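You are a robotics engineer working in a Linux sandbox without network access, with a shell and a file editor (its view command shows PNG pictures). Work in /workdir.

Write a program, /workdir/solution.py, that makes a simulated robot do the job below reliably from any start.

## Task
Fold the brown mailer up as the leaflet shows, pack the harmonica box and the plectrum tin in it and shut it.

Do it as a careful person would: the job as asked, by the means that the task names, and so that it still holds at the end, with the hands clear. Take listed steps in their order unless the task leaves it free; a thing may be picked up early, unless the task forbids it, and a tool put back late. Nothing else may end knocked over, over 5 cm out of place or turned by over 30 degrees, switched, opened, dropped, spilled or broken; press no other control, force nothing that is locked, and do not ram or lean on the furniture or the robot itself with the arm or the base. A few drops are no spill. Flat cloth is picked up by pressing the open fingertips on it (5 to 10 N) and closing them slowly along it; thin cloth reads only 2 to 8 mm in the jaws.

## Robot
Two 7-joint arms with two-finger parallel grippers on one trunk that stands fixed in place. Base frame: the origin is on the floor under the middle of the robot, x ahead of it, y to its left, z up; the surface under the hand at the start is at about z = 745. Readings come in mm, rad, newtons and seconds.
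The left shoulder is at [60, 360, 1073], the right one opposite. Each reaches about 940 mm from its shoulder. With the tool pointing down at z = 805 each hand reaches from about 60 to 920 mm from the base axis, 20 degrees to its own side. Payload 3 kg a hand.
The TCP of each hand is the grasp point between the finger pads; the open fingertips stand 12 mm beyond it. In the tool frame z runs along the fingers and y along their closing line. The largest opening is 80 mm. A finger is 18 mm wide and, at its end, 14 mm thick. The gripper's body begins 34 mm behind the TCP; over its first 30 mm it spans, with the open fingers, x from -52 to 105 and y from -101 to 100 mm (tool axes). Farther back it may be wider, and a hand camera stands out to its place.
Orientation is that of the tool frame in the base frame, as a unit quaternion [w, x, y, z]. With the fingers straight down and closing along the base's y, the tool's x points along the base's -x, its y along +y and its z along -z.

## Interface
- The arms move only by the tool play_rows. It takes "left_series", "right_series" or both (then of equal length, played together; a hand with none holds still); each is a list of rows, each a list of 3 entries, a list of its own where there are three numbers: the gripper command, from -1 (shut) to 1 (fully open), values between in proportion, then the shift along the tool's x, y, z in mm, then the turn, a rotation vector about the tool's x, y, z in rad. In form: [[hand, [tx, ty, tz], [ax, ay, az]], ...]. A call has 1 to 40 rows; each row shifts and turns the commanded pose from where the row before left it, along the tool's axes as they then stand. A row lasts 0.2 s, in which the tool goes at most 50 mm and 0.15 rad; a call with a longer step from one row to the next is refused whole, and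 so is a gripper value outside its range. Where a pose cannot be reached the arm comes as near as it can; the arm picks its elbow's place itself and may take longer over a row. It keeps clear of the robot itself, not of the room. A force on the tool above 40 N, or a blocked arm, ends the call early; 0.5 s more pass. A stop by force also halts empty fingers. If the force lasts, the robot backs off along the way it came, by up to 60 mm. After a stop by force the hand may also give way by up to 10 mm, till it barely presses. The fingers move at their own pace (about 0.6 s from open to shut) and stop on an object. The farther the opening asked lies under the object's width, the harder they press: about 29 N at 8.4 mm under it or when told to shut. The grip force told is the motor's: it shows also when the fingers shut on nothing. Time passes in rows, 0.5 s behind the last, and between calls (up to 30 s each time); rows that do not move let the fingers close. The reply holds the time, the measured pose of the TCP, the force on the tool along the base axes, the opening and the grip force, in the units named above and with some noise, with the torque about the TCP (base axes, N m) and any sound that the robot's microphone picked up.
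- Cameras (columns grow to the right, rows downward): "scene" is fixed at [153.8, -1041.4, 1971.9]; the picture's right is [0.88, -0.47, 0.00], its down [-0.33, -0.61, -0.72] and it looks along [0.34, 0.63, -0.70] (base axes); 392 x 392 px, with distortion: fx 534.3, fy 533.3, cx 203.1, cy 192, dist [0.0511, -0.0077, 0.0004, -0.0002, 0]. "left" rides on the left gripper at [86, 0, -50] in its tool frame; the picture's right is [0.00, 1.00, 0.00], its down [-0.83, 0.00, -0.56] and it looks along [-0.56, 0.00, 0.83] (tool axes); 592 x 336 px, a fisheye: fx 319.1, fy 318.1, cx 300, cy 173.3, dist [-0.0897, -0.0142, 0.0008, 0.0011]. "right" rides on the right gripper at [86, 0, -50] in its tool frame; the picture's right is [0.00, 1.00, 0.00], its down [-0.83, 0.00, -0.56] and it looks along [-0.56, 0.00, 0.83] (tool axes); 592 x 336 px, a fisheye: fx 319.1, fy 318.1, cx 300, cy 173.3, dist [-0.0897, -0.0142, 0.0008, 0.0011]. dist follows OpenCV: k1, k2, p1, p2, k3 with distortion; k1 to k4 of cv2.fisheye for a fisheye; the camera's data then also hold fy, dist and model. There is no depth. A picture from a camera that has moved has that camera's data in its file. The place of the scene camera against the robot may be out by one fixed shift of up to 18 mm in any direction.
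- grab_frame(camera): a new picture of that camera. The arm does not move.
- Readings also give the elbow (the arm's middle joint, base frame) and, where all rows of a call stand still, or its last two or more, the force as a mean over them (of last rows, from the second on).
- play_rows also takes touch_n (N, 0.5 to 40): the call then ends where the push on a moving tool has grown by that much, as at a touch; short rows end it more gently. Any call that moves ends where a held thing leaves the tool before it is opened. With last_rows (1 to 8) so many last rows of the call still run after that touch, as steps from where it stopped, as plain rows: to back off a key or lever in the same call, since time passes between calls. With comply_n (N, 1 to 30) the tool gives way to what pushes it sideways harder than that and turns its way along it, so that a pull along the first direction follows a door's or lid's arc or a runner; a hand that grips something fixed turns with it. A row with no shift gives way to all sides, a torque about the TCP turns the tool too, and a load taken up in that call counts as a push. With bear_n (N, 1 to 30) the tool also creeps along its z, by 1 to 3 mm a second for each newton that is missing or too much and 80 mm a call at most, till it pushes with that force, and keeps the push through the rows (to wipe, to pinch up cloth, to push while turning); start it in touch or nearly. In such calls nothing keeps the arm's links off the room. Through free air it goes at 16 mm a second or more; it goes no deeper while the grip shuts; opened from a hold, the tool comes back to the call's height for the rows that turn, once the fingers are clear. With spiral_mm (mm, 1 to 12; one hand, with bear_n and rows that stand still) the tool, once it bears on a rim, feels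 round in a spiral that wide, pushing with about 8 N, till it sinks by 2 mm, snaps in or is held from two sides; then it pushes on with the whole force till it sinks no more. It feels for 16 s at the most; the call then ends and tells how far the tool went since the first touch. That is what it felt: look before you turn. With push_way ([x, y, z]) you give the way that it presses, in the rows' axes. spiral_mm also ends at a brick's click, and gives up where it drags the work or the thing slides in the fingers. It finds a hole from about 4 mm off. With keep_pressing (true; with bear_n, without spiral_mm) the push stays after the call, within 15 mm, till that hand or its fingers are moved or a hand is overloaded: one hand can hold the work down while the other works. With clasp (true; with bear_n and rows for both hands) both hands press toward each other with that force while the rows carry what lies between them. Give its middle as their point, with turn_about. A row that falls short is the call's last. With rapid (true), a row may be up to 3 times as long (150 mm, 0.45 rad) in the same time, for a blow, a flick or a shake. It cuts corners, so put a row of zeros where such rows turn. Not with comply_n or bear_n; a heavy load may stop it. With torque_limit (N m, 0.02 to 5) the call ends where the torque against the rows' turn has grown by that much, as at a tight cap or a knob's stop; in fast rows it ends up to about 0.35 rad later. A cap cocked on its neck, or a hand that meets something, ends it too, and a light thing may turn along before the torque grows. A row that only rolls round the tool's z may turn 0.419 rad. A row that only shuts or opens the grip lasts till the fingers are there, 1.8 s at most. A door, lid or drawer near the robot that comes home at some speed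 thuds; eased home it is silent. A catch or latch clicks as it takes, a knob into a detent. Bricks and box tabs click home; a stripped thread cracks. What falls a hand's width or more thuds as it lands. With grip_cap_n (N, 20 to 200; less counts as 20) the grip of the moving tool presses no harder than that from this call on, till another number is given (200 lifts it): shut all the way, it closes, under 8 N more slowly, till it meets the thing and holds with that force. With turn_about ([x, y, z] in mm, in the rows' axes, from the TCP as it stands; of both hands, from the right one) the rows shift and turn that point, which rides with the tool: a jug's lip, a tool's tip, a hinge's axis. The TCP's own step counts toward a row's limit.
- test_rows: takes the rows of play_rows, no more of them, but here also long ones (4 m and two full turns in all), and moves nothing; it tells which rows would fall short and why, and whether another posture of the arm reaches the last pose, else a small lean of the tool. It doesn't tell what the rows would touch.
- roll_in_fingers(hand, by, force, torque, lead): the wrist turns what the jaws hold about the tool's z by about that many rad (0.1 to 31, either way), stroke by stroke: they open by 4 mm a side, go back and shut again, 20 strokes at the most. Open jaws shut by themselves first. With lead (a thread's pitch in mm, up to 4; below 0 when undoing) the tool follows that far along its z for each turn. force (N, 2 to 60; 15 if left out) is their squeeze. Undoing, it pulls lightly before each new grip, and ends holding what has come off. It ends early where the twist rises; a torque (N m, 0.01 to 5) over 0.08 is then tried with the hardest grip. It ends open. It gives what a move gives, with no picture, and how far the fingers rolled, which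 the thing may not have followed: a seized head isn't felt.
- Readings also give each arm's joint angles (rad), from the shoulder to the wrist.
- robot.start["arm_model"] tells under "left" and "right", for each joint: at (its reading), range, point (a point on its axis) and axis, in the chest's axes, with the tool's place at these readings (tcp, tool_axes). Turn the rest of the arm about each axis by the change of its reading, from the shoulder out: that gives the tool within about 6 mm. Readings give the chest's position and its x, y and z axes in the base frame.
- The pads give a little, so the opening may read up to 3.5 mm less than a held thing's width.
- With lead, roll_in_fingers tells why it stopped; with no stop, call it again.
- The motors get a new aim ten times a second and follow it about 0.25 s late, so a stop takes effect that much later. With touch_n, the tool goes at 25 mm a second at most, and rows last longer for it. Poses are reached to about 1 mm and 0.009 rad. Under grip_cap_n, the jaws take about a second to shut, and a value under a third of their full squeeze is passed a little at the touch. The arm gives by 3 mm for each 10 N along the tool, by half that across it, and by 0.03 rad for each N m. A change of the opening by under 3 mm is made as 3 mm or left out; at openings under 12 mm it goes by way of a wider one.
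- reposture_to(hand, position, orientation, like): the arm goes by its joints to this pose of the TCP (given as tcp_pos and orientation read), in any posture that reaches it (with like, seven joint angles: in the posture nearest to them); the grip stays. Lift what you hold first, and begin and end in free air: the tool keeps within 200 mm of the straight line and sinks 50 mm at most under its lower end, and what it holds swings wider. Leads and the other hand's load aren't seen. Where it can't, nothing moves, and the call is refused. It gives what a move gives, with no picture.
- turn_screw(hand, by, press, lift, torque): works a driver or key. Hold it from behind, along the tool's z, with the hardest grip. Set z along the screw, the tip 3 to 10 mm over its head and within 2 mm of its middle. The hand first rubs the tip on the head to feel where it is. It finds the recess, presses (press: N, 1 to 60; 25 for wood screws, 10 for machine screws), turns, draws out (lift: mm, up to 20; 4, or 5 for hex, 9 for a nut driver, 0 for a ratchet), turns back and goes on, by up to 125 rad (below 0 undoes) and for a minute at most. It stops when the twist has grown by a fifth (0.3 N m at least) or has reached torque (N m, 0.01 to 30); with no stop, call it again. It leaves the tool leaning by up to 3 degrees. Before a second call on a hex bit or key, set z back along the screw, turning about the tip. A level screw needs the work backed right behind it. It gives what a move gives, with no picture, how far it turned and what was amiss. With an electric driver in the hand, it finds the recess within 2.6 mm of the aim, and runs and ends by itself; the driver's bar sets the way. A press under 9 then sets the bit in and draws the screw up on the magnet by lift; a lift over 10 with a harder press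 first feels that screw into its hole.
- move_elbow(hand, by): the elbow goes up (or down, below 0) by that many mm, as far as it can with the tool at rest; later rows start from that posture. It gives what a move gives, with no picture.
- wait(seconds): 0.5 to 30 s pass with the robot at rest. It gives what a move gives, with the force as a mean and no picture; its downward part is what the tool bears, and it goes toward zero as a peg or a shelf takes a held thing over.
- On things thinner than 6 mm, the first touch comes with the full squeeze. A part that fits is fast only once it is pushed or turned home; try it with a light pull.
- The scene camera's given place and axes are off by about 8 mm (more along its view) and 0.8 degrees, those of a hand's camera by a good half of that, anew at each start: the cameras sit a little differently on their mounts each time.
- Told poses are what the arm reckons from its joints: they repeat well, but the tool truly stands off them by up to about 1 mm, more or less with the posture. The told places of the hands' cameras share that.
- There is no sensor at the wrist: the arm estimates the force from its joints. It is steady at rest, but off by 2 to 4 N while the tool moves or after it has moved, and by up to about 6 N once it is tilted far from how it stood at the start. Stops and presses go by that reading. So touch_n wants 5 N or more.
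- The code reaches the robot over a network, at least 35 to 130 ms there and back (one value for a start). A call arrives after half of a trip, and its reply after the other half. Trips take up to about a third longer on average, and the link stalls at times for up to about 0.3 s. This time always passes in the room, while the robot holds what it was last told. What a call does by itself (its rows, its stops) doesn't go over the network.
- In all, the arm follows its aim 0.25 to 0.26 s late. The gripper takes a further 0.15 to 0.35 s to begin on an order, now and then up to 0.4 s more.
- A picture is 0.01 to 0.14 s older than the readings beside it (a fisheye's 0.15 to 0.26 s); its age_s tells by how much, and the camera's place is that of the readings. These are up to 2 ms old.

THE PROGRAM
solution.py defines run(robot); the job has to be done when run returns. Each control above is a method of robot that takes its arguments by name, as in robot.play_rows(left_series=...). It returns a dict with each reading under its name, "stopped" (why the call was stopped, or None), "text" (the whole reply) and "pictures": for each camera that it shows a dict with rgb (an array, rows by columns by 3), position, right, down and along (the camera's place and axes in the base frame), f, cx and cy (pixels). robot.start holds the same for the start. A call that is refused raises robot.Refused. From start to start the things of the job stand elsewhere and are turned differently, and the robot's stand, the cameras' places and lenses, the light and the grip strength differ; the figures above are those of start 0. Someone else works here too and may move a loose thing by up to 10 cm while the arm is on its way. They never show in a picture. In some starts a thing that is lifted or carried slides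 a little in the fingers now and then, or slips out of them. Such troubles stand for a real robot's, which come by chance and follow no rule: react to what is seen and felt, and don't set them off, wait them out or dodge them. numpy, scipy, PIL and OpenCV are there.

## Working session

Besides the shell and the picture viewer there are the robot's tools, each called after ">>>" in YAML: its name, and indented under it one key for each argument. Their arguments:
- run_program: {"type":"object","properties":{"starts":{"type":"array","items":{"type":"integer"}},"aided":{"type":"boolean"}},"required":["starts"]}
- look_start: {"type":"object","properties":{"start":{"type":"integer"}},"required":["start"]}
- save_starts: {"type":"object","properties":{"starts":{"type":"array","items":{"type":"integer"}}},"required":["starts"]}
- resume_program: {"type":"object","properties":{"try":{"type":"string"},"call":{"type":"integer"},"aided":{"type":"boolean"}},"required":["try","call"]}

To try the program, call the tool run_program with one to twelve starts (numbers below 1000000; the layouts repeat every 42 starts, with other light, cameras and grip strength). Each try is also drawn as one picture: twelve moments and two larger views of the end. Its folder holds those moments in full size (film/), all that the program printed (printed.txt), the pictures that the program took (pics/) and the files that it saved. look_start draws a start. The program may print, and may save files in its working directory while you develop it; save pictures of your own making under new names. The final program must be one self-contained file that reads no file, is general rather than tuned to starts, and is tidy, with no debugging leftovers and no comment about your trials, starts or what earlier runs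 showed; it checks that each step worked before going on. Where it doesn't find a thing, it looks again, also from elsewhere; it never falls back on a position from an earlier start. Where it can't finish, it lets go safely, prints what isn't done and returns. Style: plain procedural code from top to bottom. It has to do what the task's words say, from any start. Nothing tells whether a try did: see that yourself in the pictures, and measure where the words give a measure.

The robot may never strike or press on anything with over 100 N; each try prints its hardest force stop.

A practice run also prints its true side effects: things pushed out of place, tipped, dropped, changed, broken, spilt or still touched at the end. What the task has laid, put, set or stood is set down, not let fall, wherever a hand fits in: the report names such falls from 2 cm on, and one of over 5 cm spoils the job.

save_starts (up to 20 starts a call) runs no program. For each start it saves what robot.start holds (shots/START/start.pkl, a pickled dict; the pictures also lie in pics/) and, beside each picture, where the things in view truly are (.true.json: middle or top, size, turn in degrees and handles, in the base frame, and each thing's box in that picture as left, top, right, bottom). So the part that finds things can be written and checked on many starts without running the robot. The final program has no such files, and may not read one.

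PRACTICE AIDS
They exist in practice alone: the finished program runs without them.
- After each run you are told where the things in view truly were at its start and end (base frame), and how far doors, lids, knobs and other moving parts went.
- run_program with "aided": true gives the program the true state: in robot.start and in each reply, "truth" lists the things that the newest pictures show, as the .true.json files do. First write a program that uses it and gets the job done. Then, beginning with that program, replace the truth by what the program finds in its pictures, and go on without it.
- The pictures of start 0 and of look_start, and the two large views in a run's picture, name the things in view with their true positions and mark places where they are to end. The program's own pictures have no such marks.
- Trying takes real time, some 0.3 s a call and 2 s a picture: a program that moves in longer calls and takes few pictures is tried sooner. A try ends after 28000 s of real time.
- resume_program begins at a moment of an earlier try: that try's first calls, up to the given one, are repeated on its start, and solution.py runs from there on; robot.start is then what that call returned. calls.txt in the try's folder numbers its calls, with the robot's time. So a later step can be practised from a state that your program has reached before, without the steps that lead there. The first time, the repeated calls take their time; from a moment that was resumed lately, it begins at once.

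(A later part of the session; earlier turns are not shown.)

View /workdir/v/m0.png

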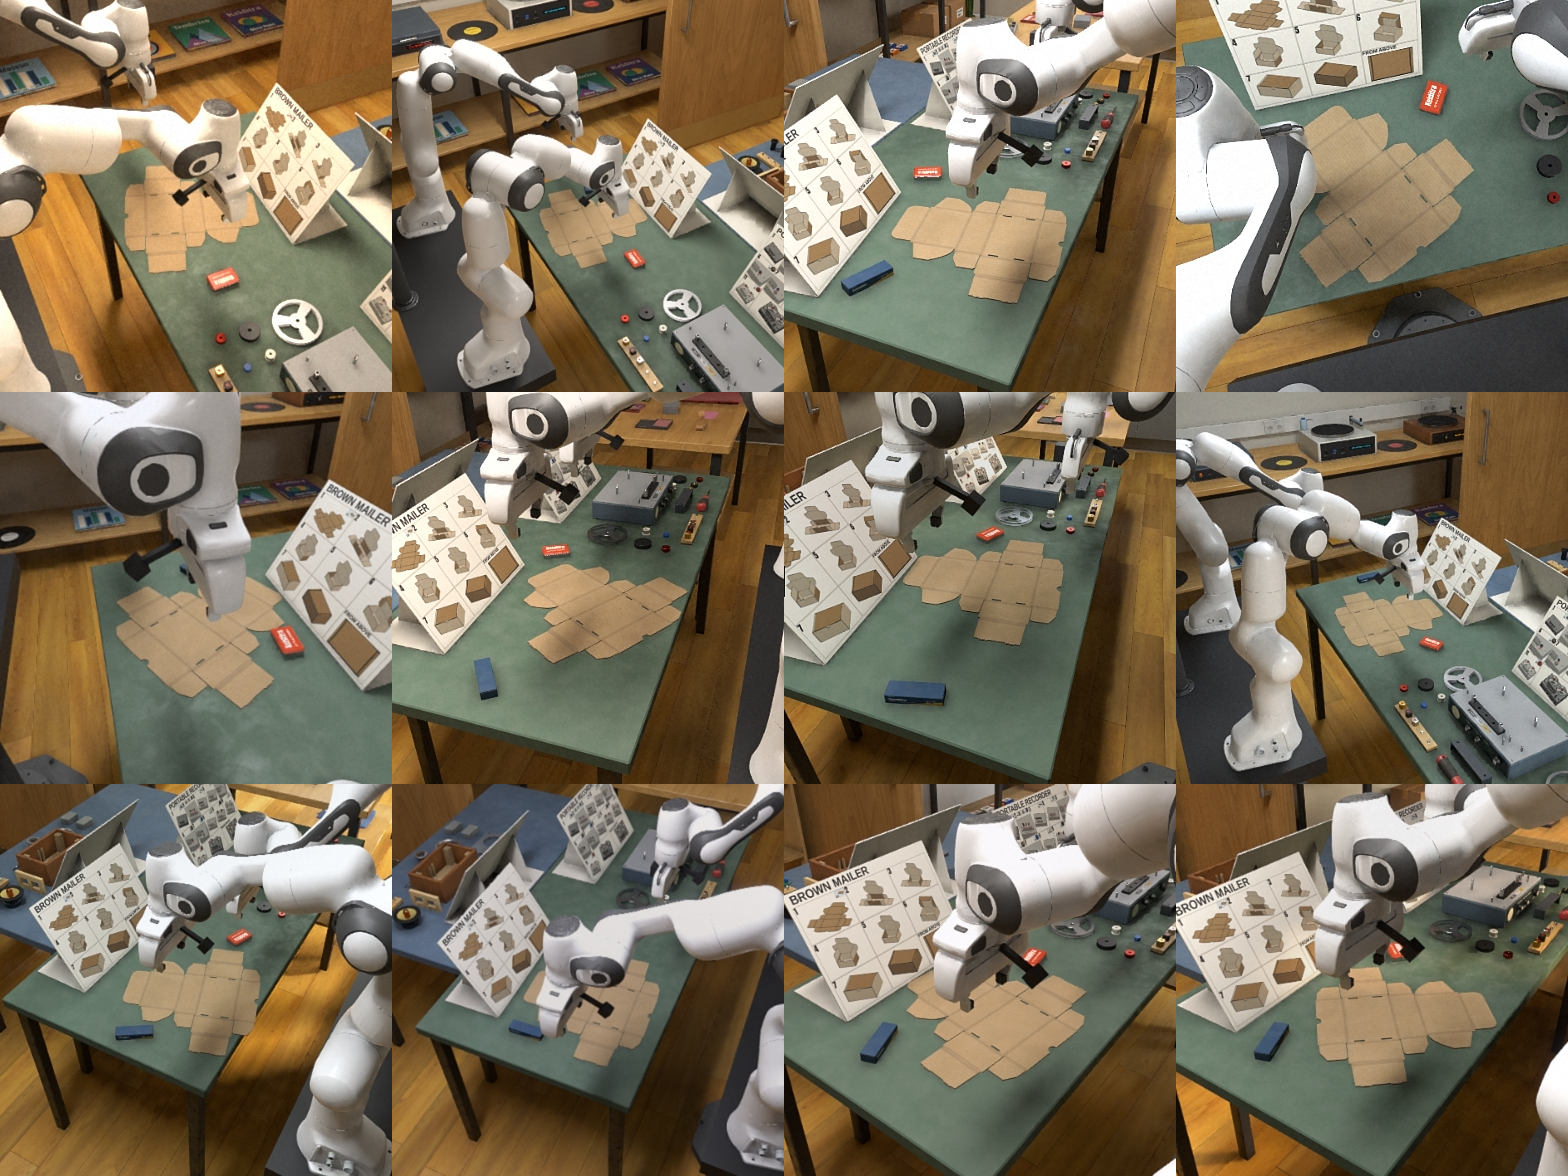

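```bash
cd /workdir; python3 -c "
import cv2,numpy as np,json
for k,L in enumerate([list(range(12,24)),list(range(24,36)),[36,37,38,39,40,41,42,43,11,14,28,0]]):
    ims=[cv2.imread(f'shots/{i}/pics/000_scene.png') for i in L]
    for im,i in zip(ims,L): cv2.putText(im,str(i),(5,25),0,0.8,(0,255,255),2)
    cv2.imwrite(f'v/m{k}.png',np.vstack([np.hstack(ims[r*4:r*4+4]) for r in range(3)]))
"
cat > solution.py <<'EOF'
import numpy as np, pickle
from scipy.spatial.transform import Rotation as Rot

def quat(R):
    q = Rot.from_matrix(R).as_quat(); return [float(q[3]), float(q[0]), float(q[1]), float(q[2])]
def mat(q):
    return Rot.from_quat([q[1], q[2], q[3], q[0]]).as_matrix()
def run(robot):
    S = {'r': robot.start}
    print(robot.start.get('truth'))
    def go(hand, p, R, g=1):
        p0 = np.array(S['r'][hand + '_tcp_pos']); R0 = mat(S['r'][hand + '_orientation'])
        rv = Rot.from_matrix(R0.T @ R).as_rotvec()
        n = int(max(1, np.ceil(np.linalg.norm(p - p0) / 40), np.ceil(np.linalg.norm(rv) / 0.12)))
        rows = []
        for i in range(n):
            Ri = R0 @ Rot.from_rotvec(rv * i / n).as_matrix()
            rows.append([g, (Ri.T @ (p - p0) / n).tolist(), (rv / n).tolist()])
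        r = robot.play_rows(**{hand + '_series': rows})
        print(r['text']); print(list(r.keys()), list(r['pictures'].keys()))
        S['r'] = r
    D = np.diag([-1., 1, -1])
    def ry(a): return Rot.from_euler('y', a, degrees=True).as_matrix()
    def rz(a): return Rot.from_euler('z', a, degrees=True).as_matrix()
    pics = []
    def snap(c):
        r = robot.grab_frame(camera=c); pics.append(r['pictures'][c]); print(r['text'])
    go('right', np.array([500., -450, 1100]), D)
    go('left', np.array([500., 350, 1100]), D)
    snap('scene')
    go('left', np.array([780., 30, 960]), ry(-15) @ D); snap('left')
    go('left', np.array([820., 110, 980]), ry(-15) @ D); snap('left')
    go('left', np.array([820., -50, 980]), ry(-15) @ D); snap('left')
    go('left', np.array([800., -50, 860]), ry(-15) @ D); snap('left')
    go('left', np.array([800., 110, 860]), ry(-15) @ D); snap('left')
    go('left', np.array([700., 0, 1050]), ry(25) @ D); snap('left')
    for x, y in [(560, 0), (560, 120), (520, -120), (700, -50), (740, 40), (700, -120)]:
        go('left', np.array([x + 20., y, 860]), ry(25) @ D); snap('left')
    pickle.dump(pics, open('pics.pkl', 'wb'))
EOF
```

```text
(no output)
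```

View /workdir/v/m2.png

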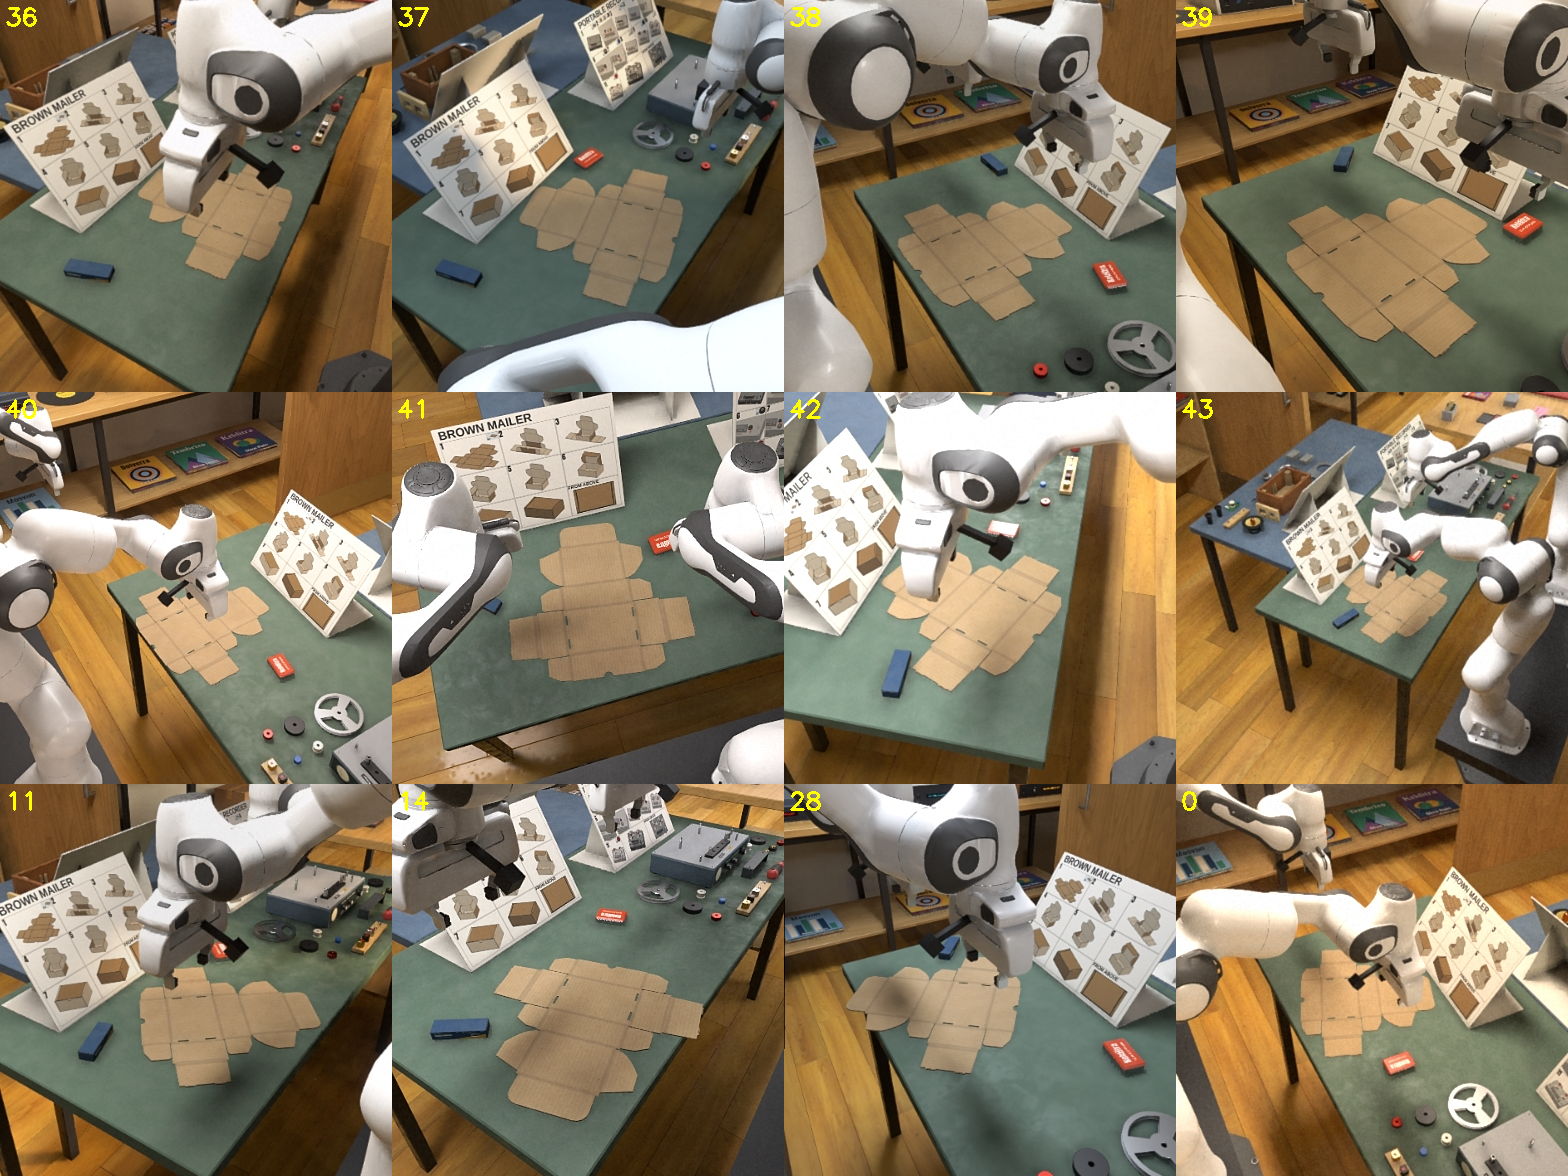

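>>> run_program:
  starts: [0]
  aided: true

```text
start 0: the program ran to its end; ended at 29 s after 27 calls; force stops 0; side effects: none; picture: runs/005_start0/film.png
truly, at the start (base frame, mm): brown mailer middle [597.0, 1.0, 746.0], turned -113.0 degrees; harmonica box middle [751.0, 209.0, 756.0], turned 95.0 degrees; brown mailer inside top [601.0, -1.0, 748.0], turned -113.0 degrees; plectrum tin middle [632.0, -302.0, 754.0], turned 176.0 degrees; brown mailer left inner wall middle [670.0, 176.0, 746.0], turned to 0.0 degrees (shut 90.0, open 0.0); brown mailer left wall top middle [657.0, 144.0, 746.0], turned to 0.0 degrees (shut 90.0, open 0.0); brown mailer left outer wall middle [643.0, 112.0, 746.0], turned to -0.0 degrees (shut 90.0, open 0.0); brown mailer left front ear middle [559.0, 136.0, 746.0], turned to -0.0 degrees (shut 90.0, open 0.0); brown mailer right inner wall middle [525.0, -174.0, 746.0], turned to 0.0 degrees (shut 90.0, open 0.0); brown mailer right back ear middle [635.0, -134.0, 746.0], turned to 0.0 degrees (shut 90.0, open 0.0); brown mailer right wall top middle [538.0, -142.0, 746.0], turned to 0.0 degrees (shut 90.0, open 0.0); brown mailer right lid wing middle [720.0, -159.0, 746.0], turned to 0.0 degrees (shut 90.0, open 0.0); brown mailer left back ear middle [719.0, 69.0, 746.0], turned to 0.0 degrees (shut 90.0, open 0.0); reel nut middle [540.0, -455.0, 752.0], turned -90.0 degrees; reel table middle [615.0, -470.0, 752.0], turned -90.0 degrees; brown mailer right outer wall middle [551.0, -110.0, 746.0], turned to -0.0 degrees (shut 90.0, open 0.0)
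truly, at the end (base frame, mm): brown mailer middle [597.0, 1.0, 746.0], turned -113.0 degrees; harmonica box middle [751.0, 209.0, 756.0], turned 95.0 degrees; brown mailer inside top [601.0, -1.0, 748.0], turned -113.0 degrees; plectrum tin middle [632.0, -302.0, 754.0], turned 176.0 degrees; brown mailer back wall middle [679.0, -33.0, 746.0], turned to -0.0 degrees (shut 90.0, open 0.0); brown mailer right back ear middle [635.0, -134.0, 746.0], turned to 0.0 degrees (shut 90.0, open 0.0); brown mailer right outer wall middle [551.0, -110.0, 746.0], turned to -0.0 degrees (shut 90.0, open 0.0); brown mailer lid middle [758.0, -66.0, 746.0], turned to -0.0 degrees (shut 90.0, open 0.0); brown mailer right lid wing middle [720.0, -159.0, 746.0], turned to 0.0 degrees (shut 90.0, open 0.0); brown mailer right wall top middle [538.0, -142.0, 746.0], turned to 0.0 degrees (shut 90.0, open 0.0); brown mailer left back ear middle [719.0, 69.0, 746.0], turned to 0.0 degrees (shut 90.0, open 0.0); brown mailer right inner wall middle [525.0, -174.0, 746.0], turned to 0.0 degrees (shut 90.0, open 0.0); brown mailer front wall middle [516.0, 35.0, 746.0], turned to 0.0 degrees (shut 90.0, open 0.0); brown mailer right front ear middle [475.0, -67.0, 746.0], turned to -0.0 degrees (shut 90.0, open 0.0); brown mailer left lid wing middle [797.0, 26.0, 746.0], turned to 0.0 degrees (shut 90.0, open 0.0); brown mailer left outer wall middle [643.0, 112.0, 746.0], turned to -0.0 degrees (shut 90.0, open 0.0)
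truly, parts that move: brown mailer left inner wall turns from 90 (shut) to 0 (open) degrees: 0 at the start, 0 to 0 on the way, 0 at the end; brown mailer left wall top turns from 90 (shut) to 0 (open) degrees: 0 at the start, 0 to 0 on the way, 0 at the end; brown mailer left outer wall turns from 90 (shut) to 0 (open) degrees: -0 at the start, -0 to -0 on the way, -0 at the end; brown mailer left front ear turns from 90 (shut) to 0 (open) degrees: -0 at the start, -0 to -0 on the way, -0 at the end; brown mailer right inner wall turns from 90 (shut) to 0 (open) degrees: 0 at the start, 0 to 0 on the way, 0 at the end; brown mailer right back ear turns from 90 (shut) to 0 (open) degrees: 0 at the start, 0 to 0 on the way, 0 at the end; brown mailer right wall top turns from 90 (shut) to 0 (open) degrees: 0 at the start, 0 to 0 on the way, 0 at the end; brown mailer right lid wing turns from 90 (shut) to 0 (open) degrees: 0 at the start, 0 to 0 on the way, 0 at the end
1 (row 1: the arm is stretched; short by 23.0 mm and 0.0 rad)
right_tcp_pos: [500.0, -449.7, 1100.5]
right_orientation: [0.0, 0.0, 1.0, 0.0]
right_wrist_force: [0.7, -0.1, 0.1]
right_wrist_torque: [0.19, 0.09, -0.03]
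right_grip_width: 80.0
right_gripper_force: 0.0
right_joint angles: [-0.056, -0.323, -0.134, 2.337, -0.047, 1.126, -0.164]
right_elbow: [37.1, -369.9, 1399.0]
left joints allow a turn about the tool's z of: [4.363, -1.396]
chest position: [-0.0, -0.0, 1073.1]
chest axes: [[1.0, 0.0, 0.0], [0.0, 1.0, 0.0], [0.0, 0.0, 1.0]]
['stopped', 'text', 'time_s', 'left_tcp_pos', 'left_orientation', 'left_wrist_force', 'left_wrist_torque', 'left_grip_width', 'left_gripper_force', 'left_joint angles', 'left_elbow', 'left hand out of reach, approached as far as the arm can', 'right_tcp_pos', 'right_orientation', 'right_wrist_force', 'right_wrist_torque', 'right_grip_width', 'right_gripper_force', 'right_joint angles', 'right_elbow', "left joints allow a turn about the tool's z of", 'chest position', 'chest axes', 'truth', 'pictures'] []
taken
time_s: 28.6
left_tcp_pos: [647.6, -70.9, 860.1]
left_orientation: [-0.216, 0.001, 0.976, 0.001]
left_wrist_force: [-0.6, -0.5, -0.5]
left_wrist_torque: [-0.03, -0.04, 0.04]
left_grip_width: 80.0
left_gripper_force: 0.0
left_joint angles: [0.319, 1.471, 1.169, 0.442, -0.874, 1.819, 0.749]
left_elbow: [338.2, 188.1, 1071.8]
left hand out of reach, approached as far as the arm can: row 1 (row 1: the arm is stretched; short by 28.0 mm and 0.0 rad)
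right_tcp_pos: [499.9, -449.9, 1100.5]
right_orientation: [0.0, 0.0, 1.0, 0.0]
right_wrist_force: [0.8, -0.1, 0.1]
right_wrist_torque: [0.18, 0.1, -0.03]
right_grip_width: 80.0
right_gripper_force: 0.0
right_joint angles: [-0.056, -0.323, -0.134, 2.337, -0.047, 1.126, -0.164]
right_elbow: [37.1, -369.9, 1399.0]
left joints allow a turn about the tool's z of: [4.363, -1.396]
chest position: [-0.0, -0.0, 1073.1]
chest axes: [[1.0, 0.0, 0.0], [0.0, 1.0, 0.0], [0.0, 0.0, 1.0]]
['stopped', 'text', 'time_s', 'left_tcp_pos', 'left_orientation', 'left_wrist_force', 'left_wrist_torque', 'left_grip_width', 'left_gripper_force', 'left_joint angles', 'left_elbow', 'left hand out of reach, approached as far as the arm can', 'right_tcp_pos', 'right_orientation', 'right_wrist_force', 'right_wrist_torque', 'right_grip_width', 'right_gripper_force', 'right_joint angles', 'right_elbow', "left joints allow a turn about the tool's z of", 'chest position', 'chest axes', 'truth', 'pictures'] []
taken
```

```bash
cd /workdir; ls -R runs/005_start0 | head -80; cat runs/005_start0/calls.txt | head -40; grep -n "out of reach" runs/005_start0/printed.txt | cut -c1-200; head -c 6000 runs/005_start0/printed.txt
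```

```text
runs/005_start0:
calls.txt
film
film.png
pics
pics.pkl
printed.txt
solution.py

runs/005_start0/film:
00_0s.png
01_3s.png
02_3s.png
03_9s.png
04_9s.png
05_15s.png
06_15s.png
07_21s.png
08_21s.png
09_26s.png
10_26s.png
11_29s.png

runs/005_start0/pics:
000_left.json
000_left.png
000_right.json
000_right.png
000_scene.json
000_scene.png
003_scene.json
003_scene.png
005_left.json
005_left.png
008_left.json
008_left.png
010_left.json
010_left.png
012_left.json
012_left.png
015_left.json
015_left.png
017_left.json
017_left.png
020_left.json
020_left.png
022_left.json
022_left.png
024_left.json
024_left.png
027_left.json
027_left.png
029_left.json
029_left.png
031_left.json
031_left.png
1 1.8 s play_rows
2 3.3 s play_rows
3 3.4 s grab_frame
4 7.1 s play_rows
5 7.2 s grab_frame
6 9.1 s play_rows
7 9.2 s grab_frame
8 10.8 s play_rows
9 10.8 s grab_frame
10 12.4 s play_rows
11 12.5 s grab_frame
12 14.8 s play_rows
13 14.9 s grab_frame
14 17.7 s play_rows
15 17.7 s grab_frame
16 21.2 s play_rows
17 21.2 s grab_frame
18 22.4 s play_rows
19 22.5 s grab_frame
20 24.8 s play_rows
21 24.9 s grab_frame
22 26.5 s play_rows
23 26.5 s grab_frame
24 27.8 s play_rows
25 27.9 s grab_frame
26 28.6 s play_rows
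27 28.7 s grab_frame
98:left hand out of reach, approached as far as the arm can: row 4 (row 4: the arm is stretched; short by 34.0 mm and 0.0 rad)
110:['stopped', 'text', 'time_s', 'left_tcp_pos', 'left_orientation', 'left_wrist_force', 'left_wrist_torque', 'left_grip_width', 'left_gripper_force', 'left_joint angles', 'left_elbow', 'left hand ou
165:left hand out of reach, approached as far as the arm can: row 6 (row 6: the arm is stretched; short by 29.0 mm and 0.087 rad)
177:['stopped', 'text', 'time_s', 'left_tcp_pos', 'left_orientation', 'left_wrist_force', 'left_wrist_torque', 'left_grip_width', 'left_gripper_force', 'left_joint angles', 'left_elbow', 'left hand ou
254:left hand out of reach, approached as far as the arm can: row 3 (row 3: the arm is stretched; short by 7.0 mm and 0.0 rad)
266:['stopped', 'text', 'time_s', 'left_tcp_pos', 'left_orientation', 'left_wrist_force', 'left_wrist_torque', 'left_grip_width', 'left_gripper_force', 'left_joint angles', 'left_elbow', 'left hand ou
277:left hand out of reach, approached as far as the arm can: row 1 (row 1: the arm is stretched; short by 23.0 mm and 0.0 rad)
289:['stopped', 'text', 'time_s', 'left_tcp_pos', 'left_orientation', 'left_wrist_force', 'left_wrist_torque', 'left_grip_width', 'left_gripper_force', 'left_joint angles', 'left_elbow', 'left hand ou
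300:left hand out of reach, approached as far as the arm can: row 1 (row 1: the arm is stretched; short by 28.0 mm and 0.0 rad)
312:['stopped', 'text', 'time_s', 'left_tcp_pos', 'left_orientation', 'left_wrist_force', 'left_wrist_torque', 'left_grip_width', 'left_gripper_force', 'left_joint angles', 'left_elbow', 'left hand ou
[{'name': 'brown mailer', 'centre': [597.0, 1.0, 746.0], 'size': [176.0, 113.0, 3.0], 'yaw': -113.0, 'tilt': 0, 'foot_top_z': [745.0, 748.0]}, {'name': 'harmonica box', 'centre': [751.0, 209.0, 756.0], 'size': [105.0, 34.0, 22.0], 'yaw': 95.0, 'tilt': 0, 'foot_top_z': [745.0, 767.0]}, {'name': 'brown mailer inside', 'top': [601.0, -1.0, 748.0], 'size': [132.0, 86.0], 'yaw': -113.0}, {'name': 'plectrum tin', 'centre': [632.0, -302.0, 754.0], 'size': [79.0, 51.0, 19.0], 'yaw': 176.0, 'tilt': 0, 'foot_top_z': [745.0, 764.0]}, {'name': 'brown mailer left inner wall', 'centre': [670.0, 176.0, 746.0], 'handles': [[679.0, 197.0, 746.0]], 'moves': 'turns', 'axis': [0.92, -0.38, 0.0], 'pivot': [658.0, 147.0, 746.0], 'now': 0.0, 'shut_open': [90.0, 0.0]}, {'name': 'brown mailer left wall top', 'centre': [657.0, 144.0, 746.0], 'moves': 'turns', 'axis': [0.92, -0.38, 0.0], 'pivot': [655.0, 141.0, 746.0], 'now': 0.0, 'shut_open': [90.0, 0.0]}, {'name': 'brown mailer left outer wall', 'centre': [643.0, 112.0, 746.0], 'moves': 'turns', 'axis': [0.92, -0.38, 0.0], 'pivot': [631.0, 82.0, 746.0], 'now': -0.0, 'shut_open': [90.0, 0.0]}, {'name': 'brown mailer left front ear', 'centre': [559.0, 136.0, 746.0], 'handles': [[570.0, 152.0, 746.0]], 'moves': 'turns', 'axis': [0.92, -0.38, 0.0], 'pivot': [548.0, 113.0, 746.0], 'now': -0.0, 'shut_open': [90.0, 0.0]}, {'name': 'brown mailer right inner wall', 'centre': [525.0, -174.0, 746.0], 'handles': [[516.0, -195.0, 746.0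]], 'moves': 'turns', 'axis': [-0.92, 0.38, 0.0], 'pivot': [537.0, -145.0, 746.0], 'now': 0.0, 'shut_open': [90.0, 0.0]}, {'name': 'brown mailer right back ear', 'centre': [635.0, -134.0, 746.0], 'handles': [[624.0, -150.0, 746.0]], 'moves': 'turns', 'axis': [-0.92, 0.38, 0.0], 'pivot': [647.0, -112.0, 746.0], 'now': 0.0, 'shut_open': [90.0, 0.0]}, {'name': 'brown mailer right wall top', 'centre': [538.0, -142.0, 746.0], 'moves': 'turns', 'axis': [-0.92, 0.38, 0.0], 'pivot': [539.0, -139.0, 746.0], 'now': 0.0, 'shut_open': [90.0, 0.0]}, {'name': 'brown mailer right lid wing', 'centre': [720.0, -159.0, 746.0], 'handles': [[722.0, -184.0, 746.0]], 'moves': 'turns', 'axis': [-0.92, 0.38, 0.0], 'pivot': [727.0, -136.0, 746.0], 'now': 0.0, 'shut_open': [90.0, 0.0]}, {'name': 'brown mailer left back ear', 'centre': [719.0, 69.0, 746.0], 'handles': [[723.0, 89.0, 746.0]], 'moves': 'turns', 'axis': [0.92, -0.38, 0.0], 'pivot': [712.0, 45.0, 746.0], 'now': 0.0, 'shut_open': [90.0, 0.0]}, {'name': 'reel nut', 'centre': [540.0, -455.0, 752.0], 'size': [27.0, 27.0, 15.0], 'yaw': -90.0, 'tilt': 0, 'foot_top_z': [745.0, 760.0]}, {'name': 'reel table', 'centre': [615.0, -470.0, 752.0], 'size': [54.0, 54.0, 14.0], 'yaw': -90.0, 'tilt': 0, 'foot_top_z': [745.0, 759.0]}, {'name': 'brown mailer right outer wall', 'centre': [551.0, -110.0, 746.0], 'moves': 'turns', 'axis': [-0.92, 0.38, 0.0], 'pivot': [563.0, -81.0, 746.0], 'now': -0.0, 'shut_open': [90.0, 0.0]}]
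time_s: 1.8
left_tcp_pos: [636.9, 239.7, 1033.6]
left_orientation: [0.0, 0.0, 1.0, 0.0]
left_wrist_force: [0.2, 0.6, -0.7]
left_wrist_torque: [-0.1, -0.1, 0.07]
left_grip_width: 80.0
left_gripper_force: 0.0
left_joint angles: [0.112, 0.159, 0.099, 1.965, -0.017, 1.019, 0.218]
left_elbow: [189.2, 337.0, 1371.9]
right_tcp_pos: [499.3, -450.6, 1099.8]
right_orientation: [0.001, -0.001, 1.0, 0.001]
right_wrist_force: [1.1, -0.1, -0.6]
right_wrist_torque: [0.17, 0.15, -0.13]
right_grip_width: 80.0
right_gripper_force: 0.0
right_joint angles: [-0.056, -0.325, -0.136, 2.34, -0.045, 1.122, -0.168]
right_elbow: [35.9, -370.0, 1399.0]
right joints allow a turn about the tool's z of: [2.269, -4.189]
chest position: [0.2, 0.1, 1073.1]
chest axes: [[1.0, 0.0, -0.0002], [0.0, 1.0, -0.0001], [0.0002, 0.0001, 1.0]]
['stopped', 'text', 'time_s', 'left_tcp_pos', 'left_orientation', 'left_wrist_force', 'left_wrist_torque', 'left_grip_width', 'left_gripper_force', 'left_joint angles', 'left_elbow', 'right_tcp_pos', 'right_orientation', 'right_wrist_force', 'right_wrist_torque', 'right_grip_width', 'right_gripper_force', 'right_joint angles', 'right_elbow', "right joints allow a turn about the tool's z of", 'chest position', 'chest axes', 'truth', 'pictures'] []
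time_s: 3.3
left_tcp_pos: [499.6, 350.1, 1100.8]
left_orientation: [0.002, 0.001, 1.0, -0.001]
left_wrist_force: [0.1, 0.4, 0.0]
left_wrist_torque: [0.06, 0.05, 0.02]
left_grip_width: 80.0
left_gripper_force: 0.0
left_joint angles: [0.023, -0.353, 0.0, 2.368, 0.002, 1.122, 0.019]
left_elbow: [28.1, 361.1, 1398.1]
right_tcp_pos: [499.8, -450.4, 1100.0]
right_orientation: [-0.001, 0.0, 1.0, 0.0]
right_wrist_force: [1.6, -0.9, -0.7]
right_wrist_torque: [0.2, 0.21, 0.07]
right_grip_width: 80.0
right_gripper_force: 0.2
right_joint angles: [-0.056, -0.323, -0.134, 2.337, -0.047, 1.126, -0.164]
right_elbow: [37.1, -369.9, 1399.0]
left joints allow a turn about the tool's z of: [3.84, -2.094]
chest position: [0.2, -0.1, 1073.1]
chest axes: [[1.0, 0.0, -0.0001], [0.0, 1.0, 0.0001], [0.0001, -0.0001, 1.0]]
['stopped', 'text', 'time_s', 'left_tcp_pos', 'left_orientation', 'left_wrist_force', 'left_wrist_torque', 'left_grip_width', 'left_gripper_force', 'left_joint angles', 'left_elbow', 'right_tcp_pos', 'right_orientation', 'right_wrist_force', 'right_wrist_torque', 'right_grip_width', 'right_gripper_force', 'right_joint angles', 'right_elbow', "left joints allow a turn about the tool's z of", 'chest position', 'chest axes', 'truth', 'pictures'] []
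taken
time_s: 7.1
left_tcp_pos: [780.1, 31.7, 958.7]
left_orientation: [0.129, -0.002, 0.992, -0.001]
left_wrist_force: [0.1, 0.1, 0.6]
left_wrist_torque: [0.08, 0.08, 0.02]
left_grip_width: 80.0
left_gripper_force: 0.1
left_joint angles: [0.358, 0.775, 0.126, 1.274, -0.255, 0.876, 0.583]
left_elbow: [318.3, 252.0, 1242.1]
right_tcp_pos: [499.8, -450.2, 1100.2]
right_orientation: [0.0, 0.0, 1.0, 0.0]
right_wrist_force: [1.6, -0.8, -0.4]
right_wrist_torque: [0.18, 0.24, -0.12]
right_grip_width: 80.0
right_gripper_force: 0.0
right_joint
```

View /workdir/runs/005_start0/film.png

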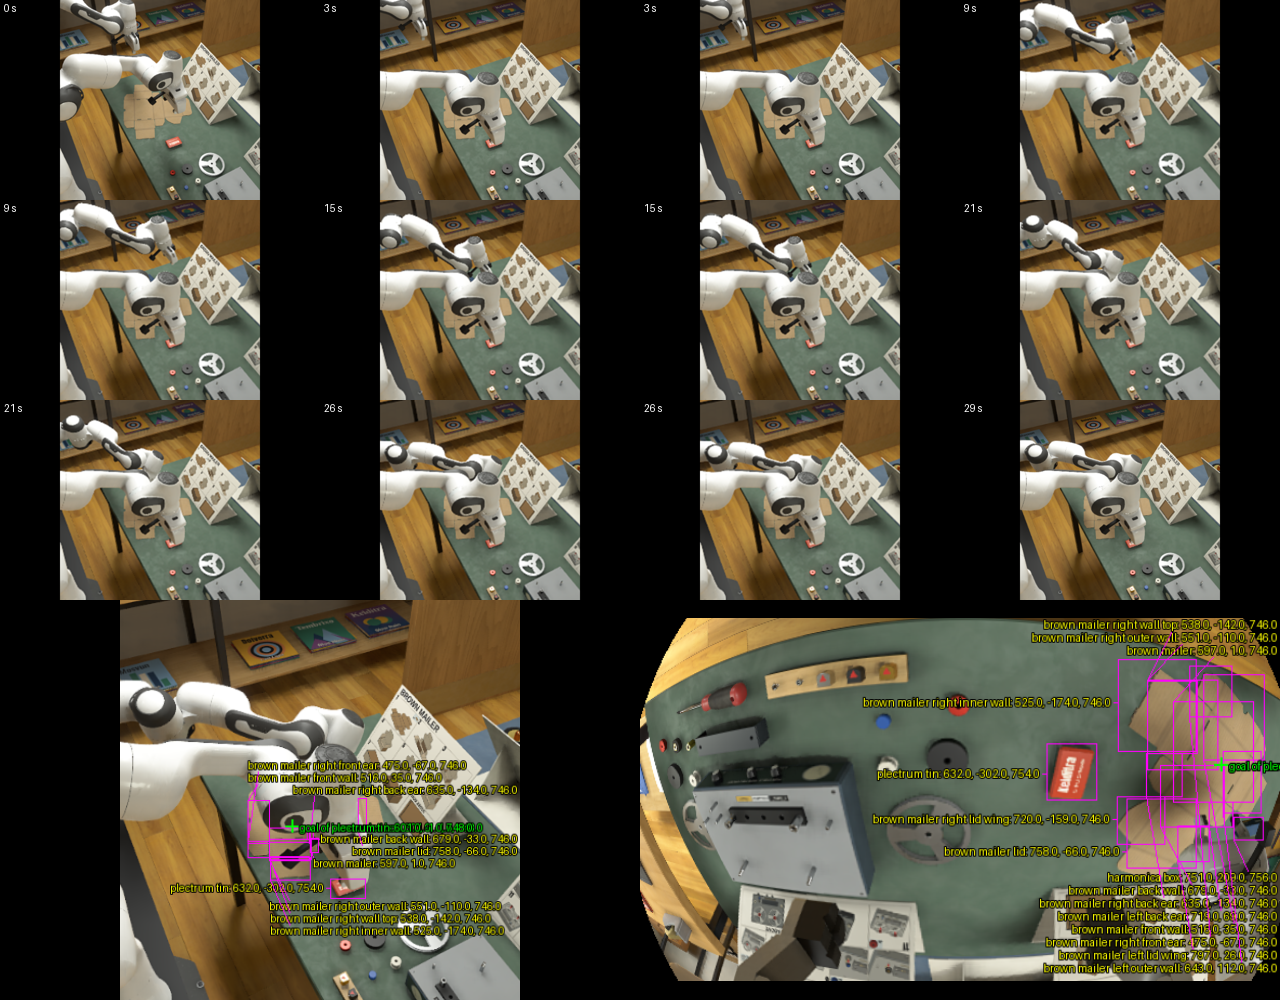

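```bash
cd /workdir; python3 -c "
import cv2,numpy as np,json
ims=[cv2.rotate(cv2.imread(f'runs/005_start0/pics/{i:03d}_left.png'),cv2.ROTATE_180) for i in [5,8,10,12,15,17,20,22,24,27,29,31]]
cv2.imwrite('v/a.png',np.vstack([np.hstack(ims[r*3:r*3+3]) for r in range(4)]))
"
```

```text
(no output)
```

View /workdir/v/a.png

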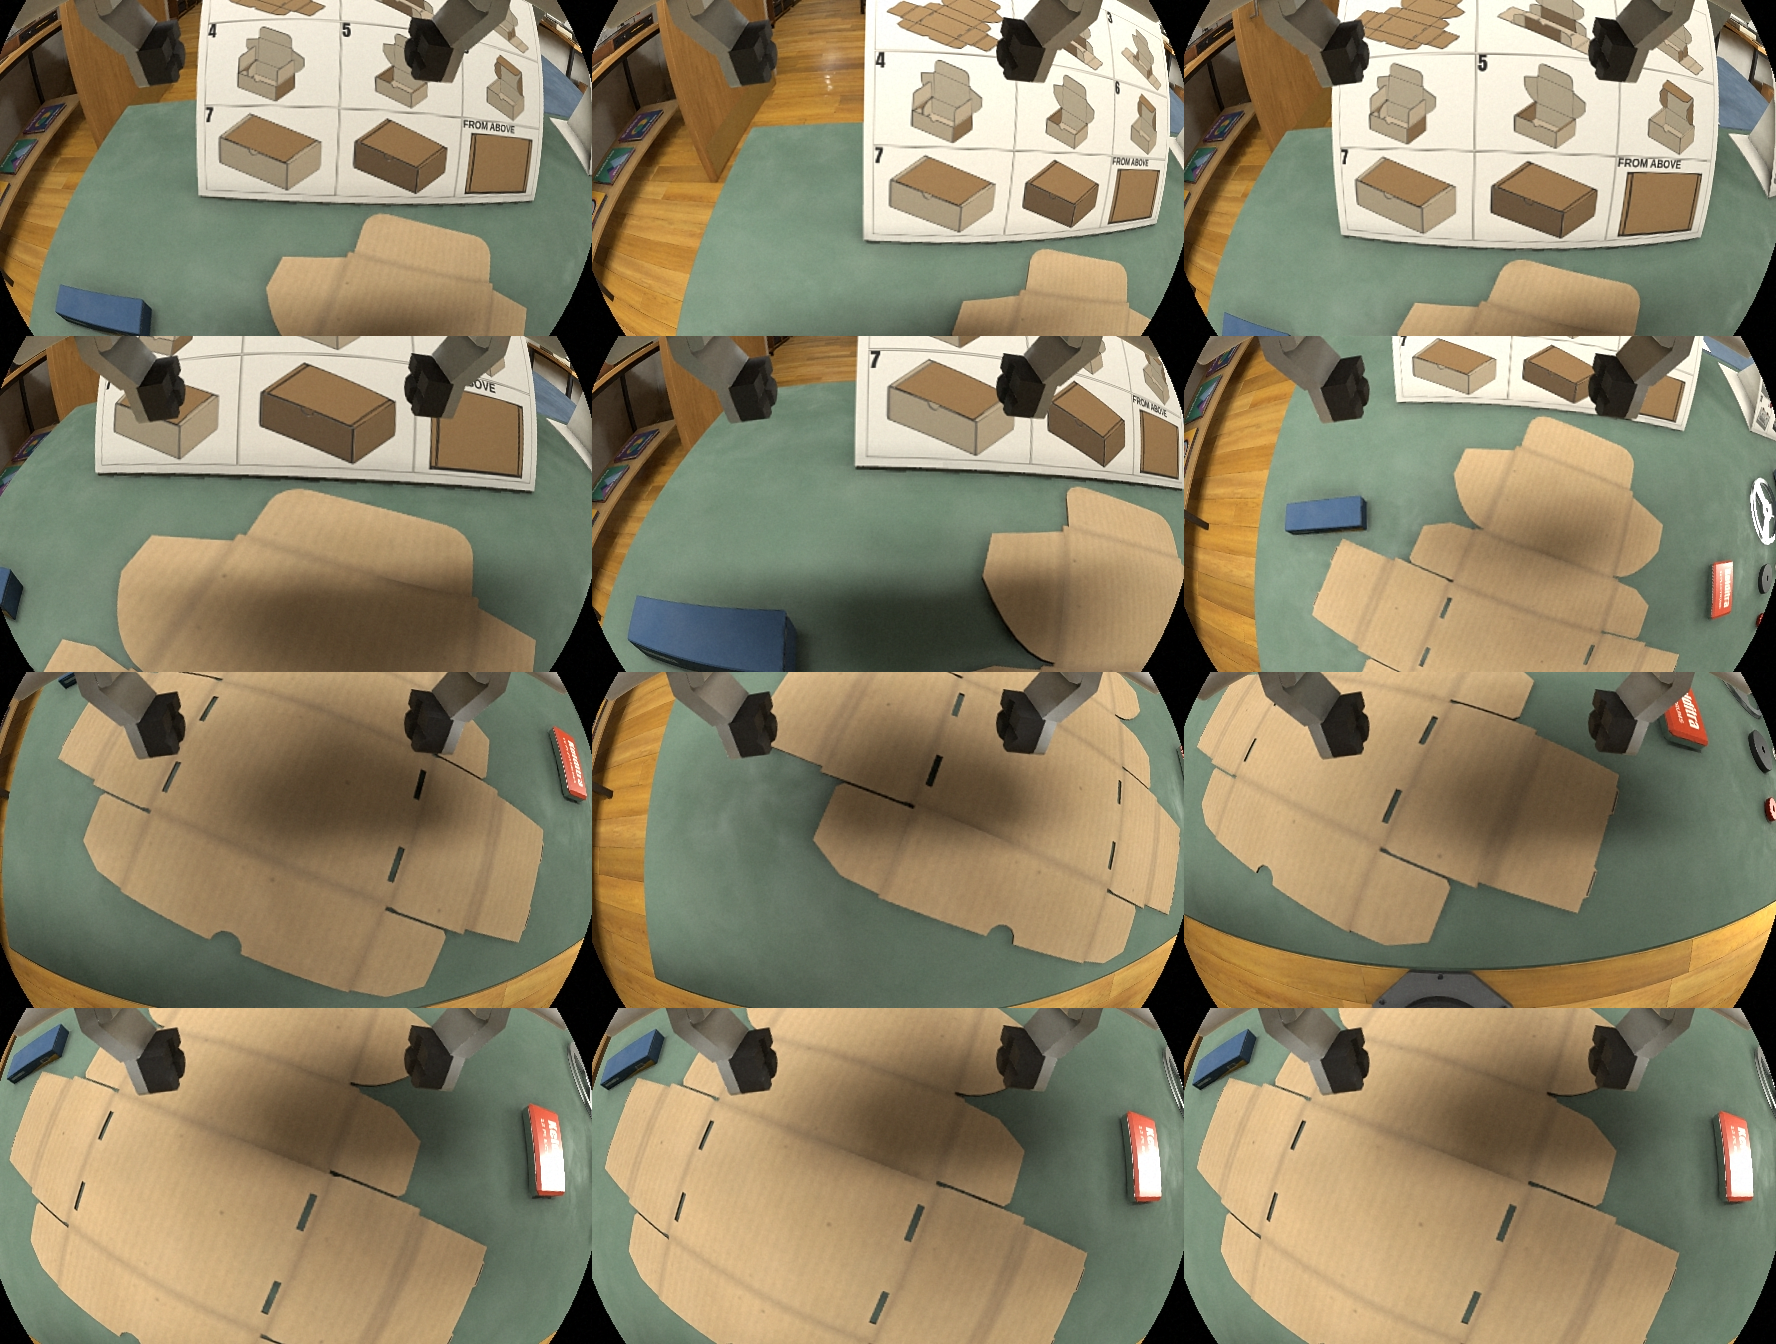

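```bash
cd /workdir; cat > solution.py <<'EOF'
import numpy as np, pickle
from scipy.spatial.transform import Rotation as Rot

def quat(R):
    q = Rot.from_matrix(R).as_quat(); return [float(q[3]), float(q[0]), float(q[1]), float(q[2])]
def mat(q):
    return Rot.from_quat([q[1], q[2], q[3], q[0]]).as_matrix()
def run(robot):
    S = {'r': robot.start}
    def go(hand, p, R, g=1):
        p0 = np.array(S['r'][hand + '_tcp_pos']); R0 = mat(S['r'][hand + '_orientation'])
        rv = Rot.from_matrix(R0.T @ R).as_rotvec()
        n = int(max(1, np.ceil(np.linalg.norm(p - p0) / 40), np.ceil(np.linalg.norm(rv) / 0.12)))
        rows = []
        for i in range(n):
            Ri = R0 @ Rot.from_rotvec(rv * i / n).as_matrix()
            rows.append([g, (Ri.T @ (p - p0) / n).tolist(), (rv / n).tolist()])
        r = robot.play_rows(**{hand + '_series': rows + [[g,[0,0,0],[0,0,0]]]*2})
        S['r'] = r
    D = np.diag([-1., 1, -1])
    def ry(a): return Rot.from_euler('y', a, degrees=True).as_matrix()
    def rz(a): return Rot.from_euler('z', a, degrees=True).as_matrix()
    pics = []
    def snap(c):
        r = robot.grab_frame(camera=c); pics.append(r['pictures'][c]); pics[-1]['state']={k:v for k,v in r.items() if k!='pictures'}
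    go('right', np.array([400., -550, 1100]), D)
    go('left', np.array([500., 350, 1100]), D)
    for z,x in [(1090,900),(990,860)]:
        for y in (90,-40,-170):
            go('left', np.array([x, y, z]), ry(-35) @ D); snap('left')
    go('left', np.array([700, 100, 1000]), ry(-15) @ D)
    # look at the blank from the other way round, camera straight down
    for x, y in [(560, 0), (620, 130), (520, -130), (680, -50), (500,60)]:
        go('left', np.array([x, y, 900.]), ry(10) @ D); snap('left')
    go('left', np.array([500, 200, 1000]), D)
    for x,y in [(780,-70),(760,30),(720,-140)]:
        go('left', np.array([x, y, 900.]), ry(0) @ D); snap('left')
    go('left', np.array([550, 100, 1000]), D)
    # hands look at each other
    go('left', np.array([550, 130, 950]), rz(0)@D, -1); snap('left')
    go('right', np.array([560, -140, 1000]), rz(90)@ry(-50)@D); snap('right')
    go('left', np.array([550, 40, 980]), rz(0)@D, 1); snap('right')
    go('left', np.array([550, 40, 980]), rz(0)@D, -1); snap('right')
    go('left', np.array([550, 40, 980]), rz(-90)@D, -1); snap('right')
    go('left', np.array([550, 40, 980]), rz(-90)@D, 1); snap('right'); snap('scene')
    go('left', np.array([550, 40, 980]), rz(-90)@D, 0); snap('right')
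    go('left', np.array([550, 40, 980]), rz(-45)@D, 0); snap('right')
    pickle.dump(pics, open('pics.pkl', 'wb'))
EOF
```

```text
(no output)
```

>>> run_program:
  starts: [0]
  aided: true

```text
start 0: the program ran to its end; ended at 58 s after 50 calls; force stops 0; side effects: none; picture: runs/006_start0/film.png
truly, at the start (base frame, mm): brown mailer middle [597.0, 1.0, 746.0], turned -113.0 degrees; harmonica box middle [751.0, 209.0, 756.0], turned 95.0 degrees; brown mailer inside top [601.0, -1.0, 748.0], turned -113.0 degrees; plectrum tin middle [632.0, -302.0, 754.0], turned 176.0 degrees; brown mailer left inner wall middle [670.0, 176.0, 746.0], turned to 0.0 degrees (shut 90.0, open 0.0); brown mailer left wall top middle [657.0, 144.0, 746.0], turned to 0.0 degrees (shut 90.0, open 0.0); brown mailer left outer wall middle [643.0, 112.0, 746.0], turned to -0.0 degrees (shut 90.0, open 0.0); brown mailer left front ear middle [559.0, 136.0, 746.0], turned to -0.0 degrees (shut 90.0, open 0.0); brown mailer right inner wall middle [525.0, -174.0, 746.0], turned to 0.0 degrees (shut 90.0, open 0.0); brown mailer right back ear middle [635.0, -134.0, 746.0], turned to 0.0 degrees (shut 90.0, open 0.0); brown mailer right wall top middle [538.0, -142.0, 746.0], turned to 0.0 degrees (shut 90.0, open 0.0); brown mailer right lid wing middle [720.0, -159.0, 746.0], turned to 0.0 degrees (shut 90.0, open 0.0); brown mailer left back ear middle [719.0, 69.0, 746.0], turned to 0.0 degrees (shut 90.0, open 0.0); reel nut middle [540.0, -455.0, 752.0], turned -90.0 degrees; reel table middle [615.0, -470.0, 752.0], turned -90.0 degrees; brown mailer right outer wall middle [551.0, -110.0, 746.0], turned to -0.0 degrees (shut 90.0, open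 0.0)
truly, at the end (base frame, mm): brown mailer middle [597.0, 1.0, 746.0], turned -113.0 degrees; harmonica box middle [751.0, 209.0, 756.0], turned 95.0 degrees; brown mailer inside top [601.0, -1.0, 748.0], turned -113.0 degrees; plectrum tin middle [632.0, -302.0, 754.0], turned 176.0 degrees; brown mailer front wall middle [516.0, 35.0, 746.0], turned to 0.0 degrees (shut 90.0, open 0.0); brown mailer left front ear middle [559.0, 136.0, 746.0], turned to -0.0 degrees (shut 90.0, open 0.0); brown mailer right wall top middle [538.0, -142.0, 746.0], turned to 0.0 degrees (shut 90.0, open 0.0); brown mailer right outer wall middle [551.0, -110.0, 746.0], turned to -0.0 degrees (shut 90.0, open 0.0); brown mailer right inner wall middle [525.0, -174.0, 746.0], turned to 0.0 degrees (shut 90.0, open 0.0); brown mailer left outer wall middle [643.0, 112.0, 746.0], turned to -0.0 degrees (shut 90.0, open 0.0); brown mailer right back ear middle [635.0, -134.0, 746.0], turned to 0.0 degrees (shut 90.0, open 0.0); brown mailer right front ear middle [475.0, -67.0, 746.0], turned to -0.0 degrees (shut 90.0, open 0.0); brown mailer back wall middle [679.0, -33.0, 746.0], turned to -0.0 degrees (shut 90.0, open 0.0); brown mailer left wall top middle [657.0, 144.0, 746.0], turned to 0.0 degrees (shut 90.0, open 0.0); brown mailer left back ear middle [719.0, 69.0, 746.0], turned to 0.0 degrees (shut 90.0, open 0.0); brown mailer left inner wall middle [670.0, 176.0, 746.0], turned to 0.0 degrees (shut 90.0, open 0.0)
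truly, parts that move: brown mailer left inner wall turns from 90 (shut) to 0 (open) degrees: 0 at the start, 0 to 0 on the way, 0 at the end; brown mailer left wall top turns from 90 (shut) to 0 (open) degrees: 0 at the start, 0 to 0 on the way, 0 at the end; brown mailer left outer wall turns from 90 (shut) to 0 (open) degrees: -0 at the start, -0 to -0 on the way, -0 at the end; brown mailer left front ear turns from 90 (shut) to 0 (open) degrees: -0 at the start, -0 to -0 on the way, -0 at the end; brown mailer right inner wall turns from 90 (shut) to 0 (open) degrees: 0 at the start, 0 to 0 on the way, 0 at the end; brown mailer right back ear turns from 90 (shut) to 0 (open) degrees: 0 at the start, 0 to 0 on the way, 0 at the end; brown mailer right wall top turns from 90 (shut) to 0 (open) degrees: 0 at the start, 0 to 0 on the way, 0 at the end; brown mailer right lid wing turns from 90 (shut) to 0 (open) degrees: 0 at the start, 0 to 0 on the way, 0 at the end
```

```bash
cd /workdir; cat > dev.py <<'EOF'
import cv2, numpy as np, pickle, json
def project(c, P):
    P=np.asarray(P,float); d=P-np.asarray(c['position'])
    x=d@np.asarray(c['right']); y=d@np.asarray(c['down']); z=d@np.asarray(c['along'])
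    k=c['dist']
    if c['model']=='fisheye':
        r=np.hypot(x,y)+1e-9; t=np.arctan2(r,z); t2=t*t
        s=t*(1+t2*(k[0]+t2*(k[1]+t2*(k[2]+t2*k[3]))))/r
        u=x*s; v=y*s; ok=t<1.2
    else:
        ok=z>1; z=np.maximum(z,1); x=x/z;y=y/z; r2=x*x+y*y; s=1+r2*(k[0]+r2*(k[1]+r2*k[4]))
        u=x*s+2*k[2]*x*y+k[3]*(r2+2*x*x); v=y*s+k[2]*(r2+2*y*y)+2*k[3]*x*y
    return np.stack([np.where(ok,u*c['f']+c['cx'],-1e3),np.where(ok,v*c['fy']+c['cy'],-1e3)],-1)
def ortho(c,o,ex,ey,w,h,interp=cv2.INTER_CUBIC):
    u,v=np.meshgrid(np.arange(w),np.arange(h))
    P=np.asarray(o)+u[...,None]*np.asarray(ex)+v[...,None]*np.asarray(ey)
    m=project(c,P).astype(np.float32)
    return cv2.remap(c['rgb'],m[...,0],m[...,1],interp)
def save(n,im): cv2.imwrite('/workdir/v/'+n+'.png',np.ascontiguousarray(im[...,::-1]) if im.ndim==3 else im)
def grid(ims,n):
    h=max(i.shape[0] for i in ims); w=max(i.shape[1] for i in ims)
    ims=[np.pad(i,((0,h-i.shape[0]),(0,w-i.shape[1]),(0,0))) for i in ims]
    ims=ims+[np.zeros_like(ims[0])]*((-len(ims))%n)
    return np.vstack([np.hstack(ims[r:r+n]) for r in range(0,len(ims),n)])
def loadpic(path):
    c=json.load(open(path[:-4]+'.json')); c['rgb']=cv2.imread(path)[...,::-1].copy(); return c
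EOF
python3 -c "
from dev import *
P=pickle.load(open('runs/006_start0/pics.pkl','rb'))
print(len(P))
save('a',grid([p['rgb'][::-1,::-1] for p in P[:6]],3))
save('b',grid([cv2.resize(p['rgb'][::-1,::-1],None,fx=1,fy=1) for p in P[14:]],3))
"
```

```text
23
```

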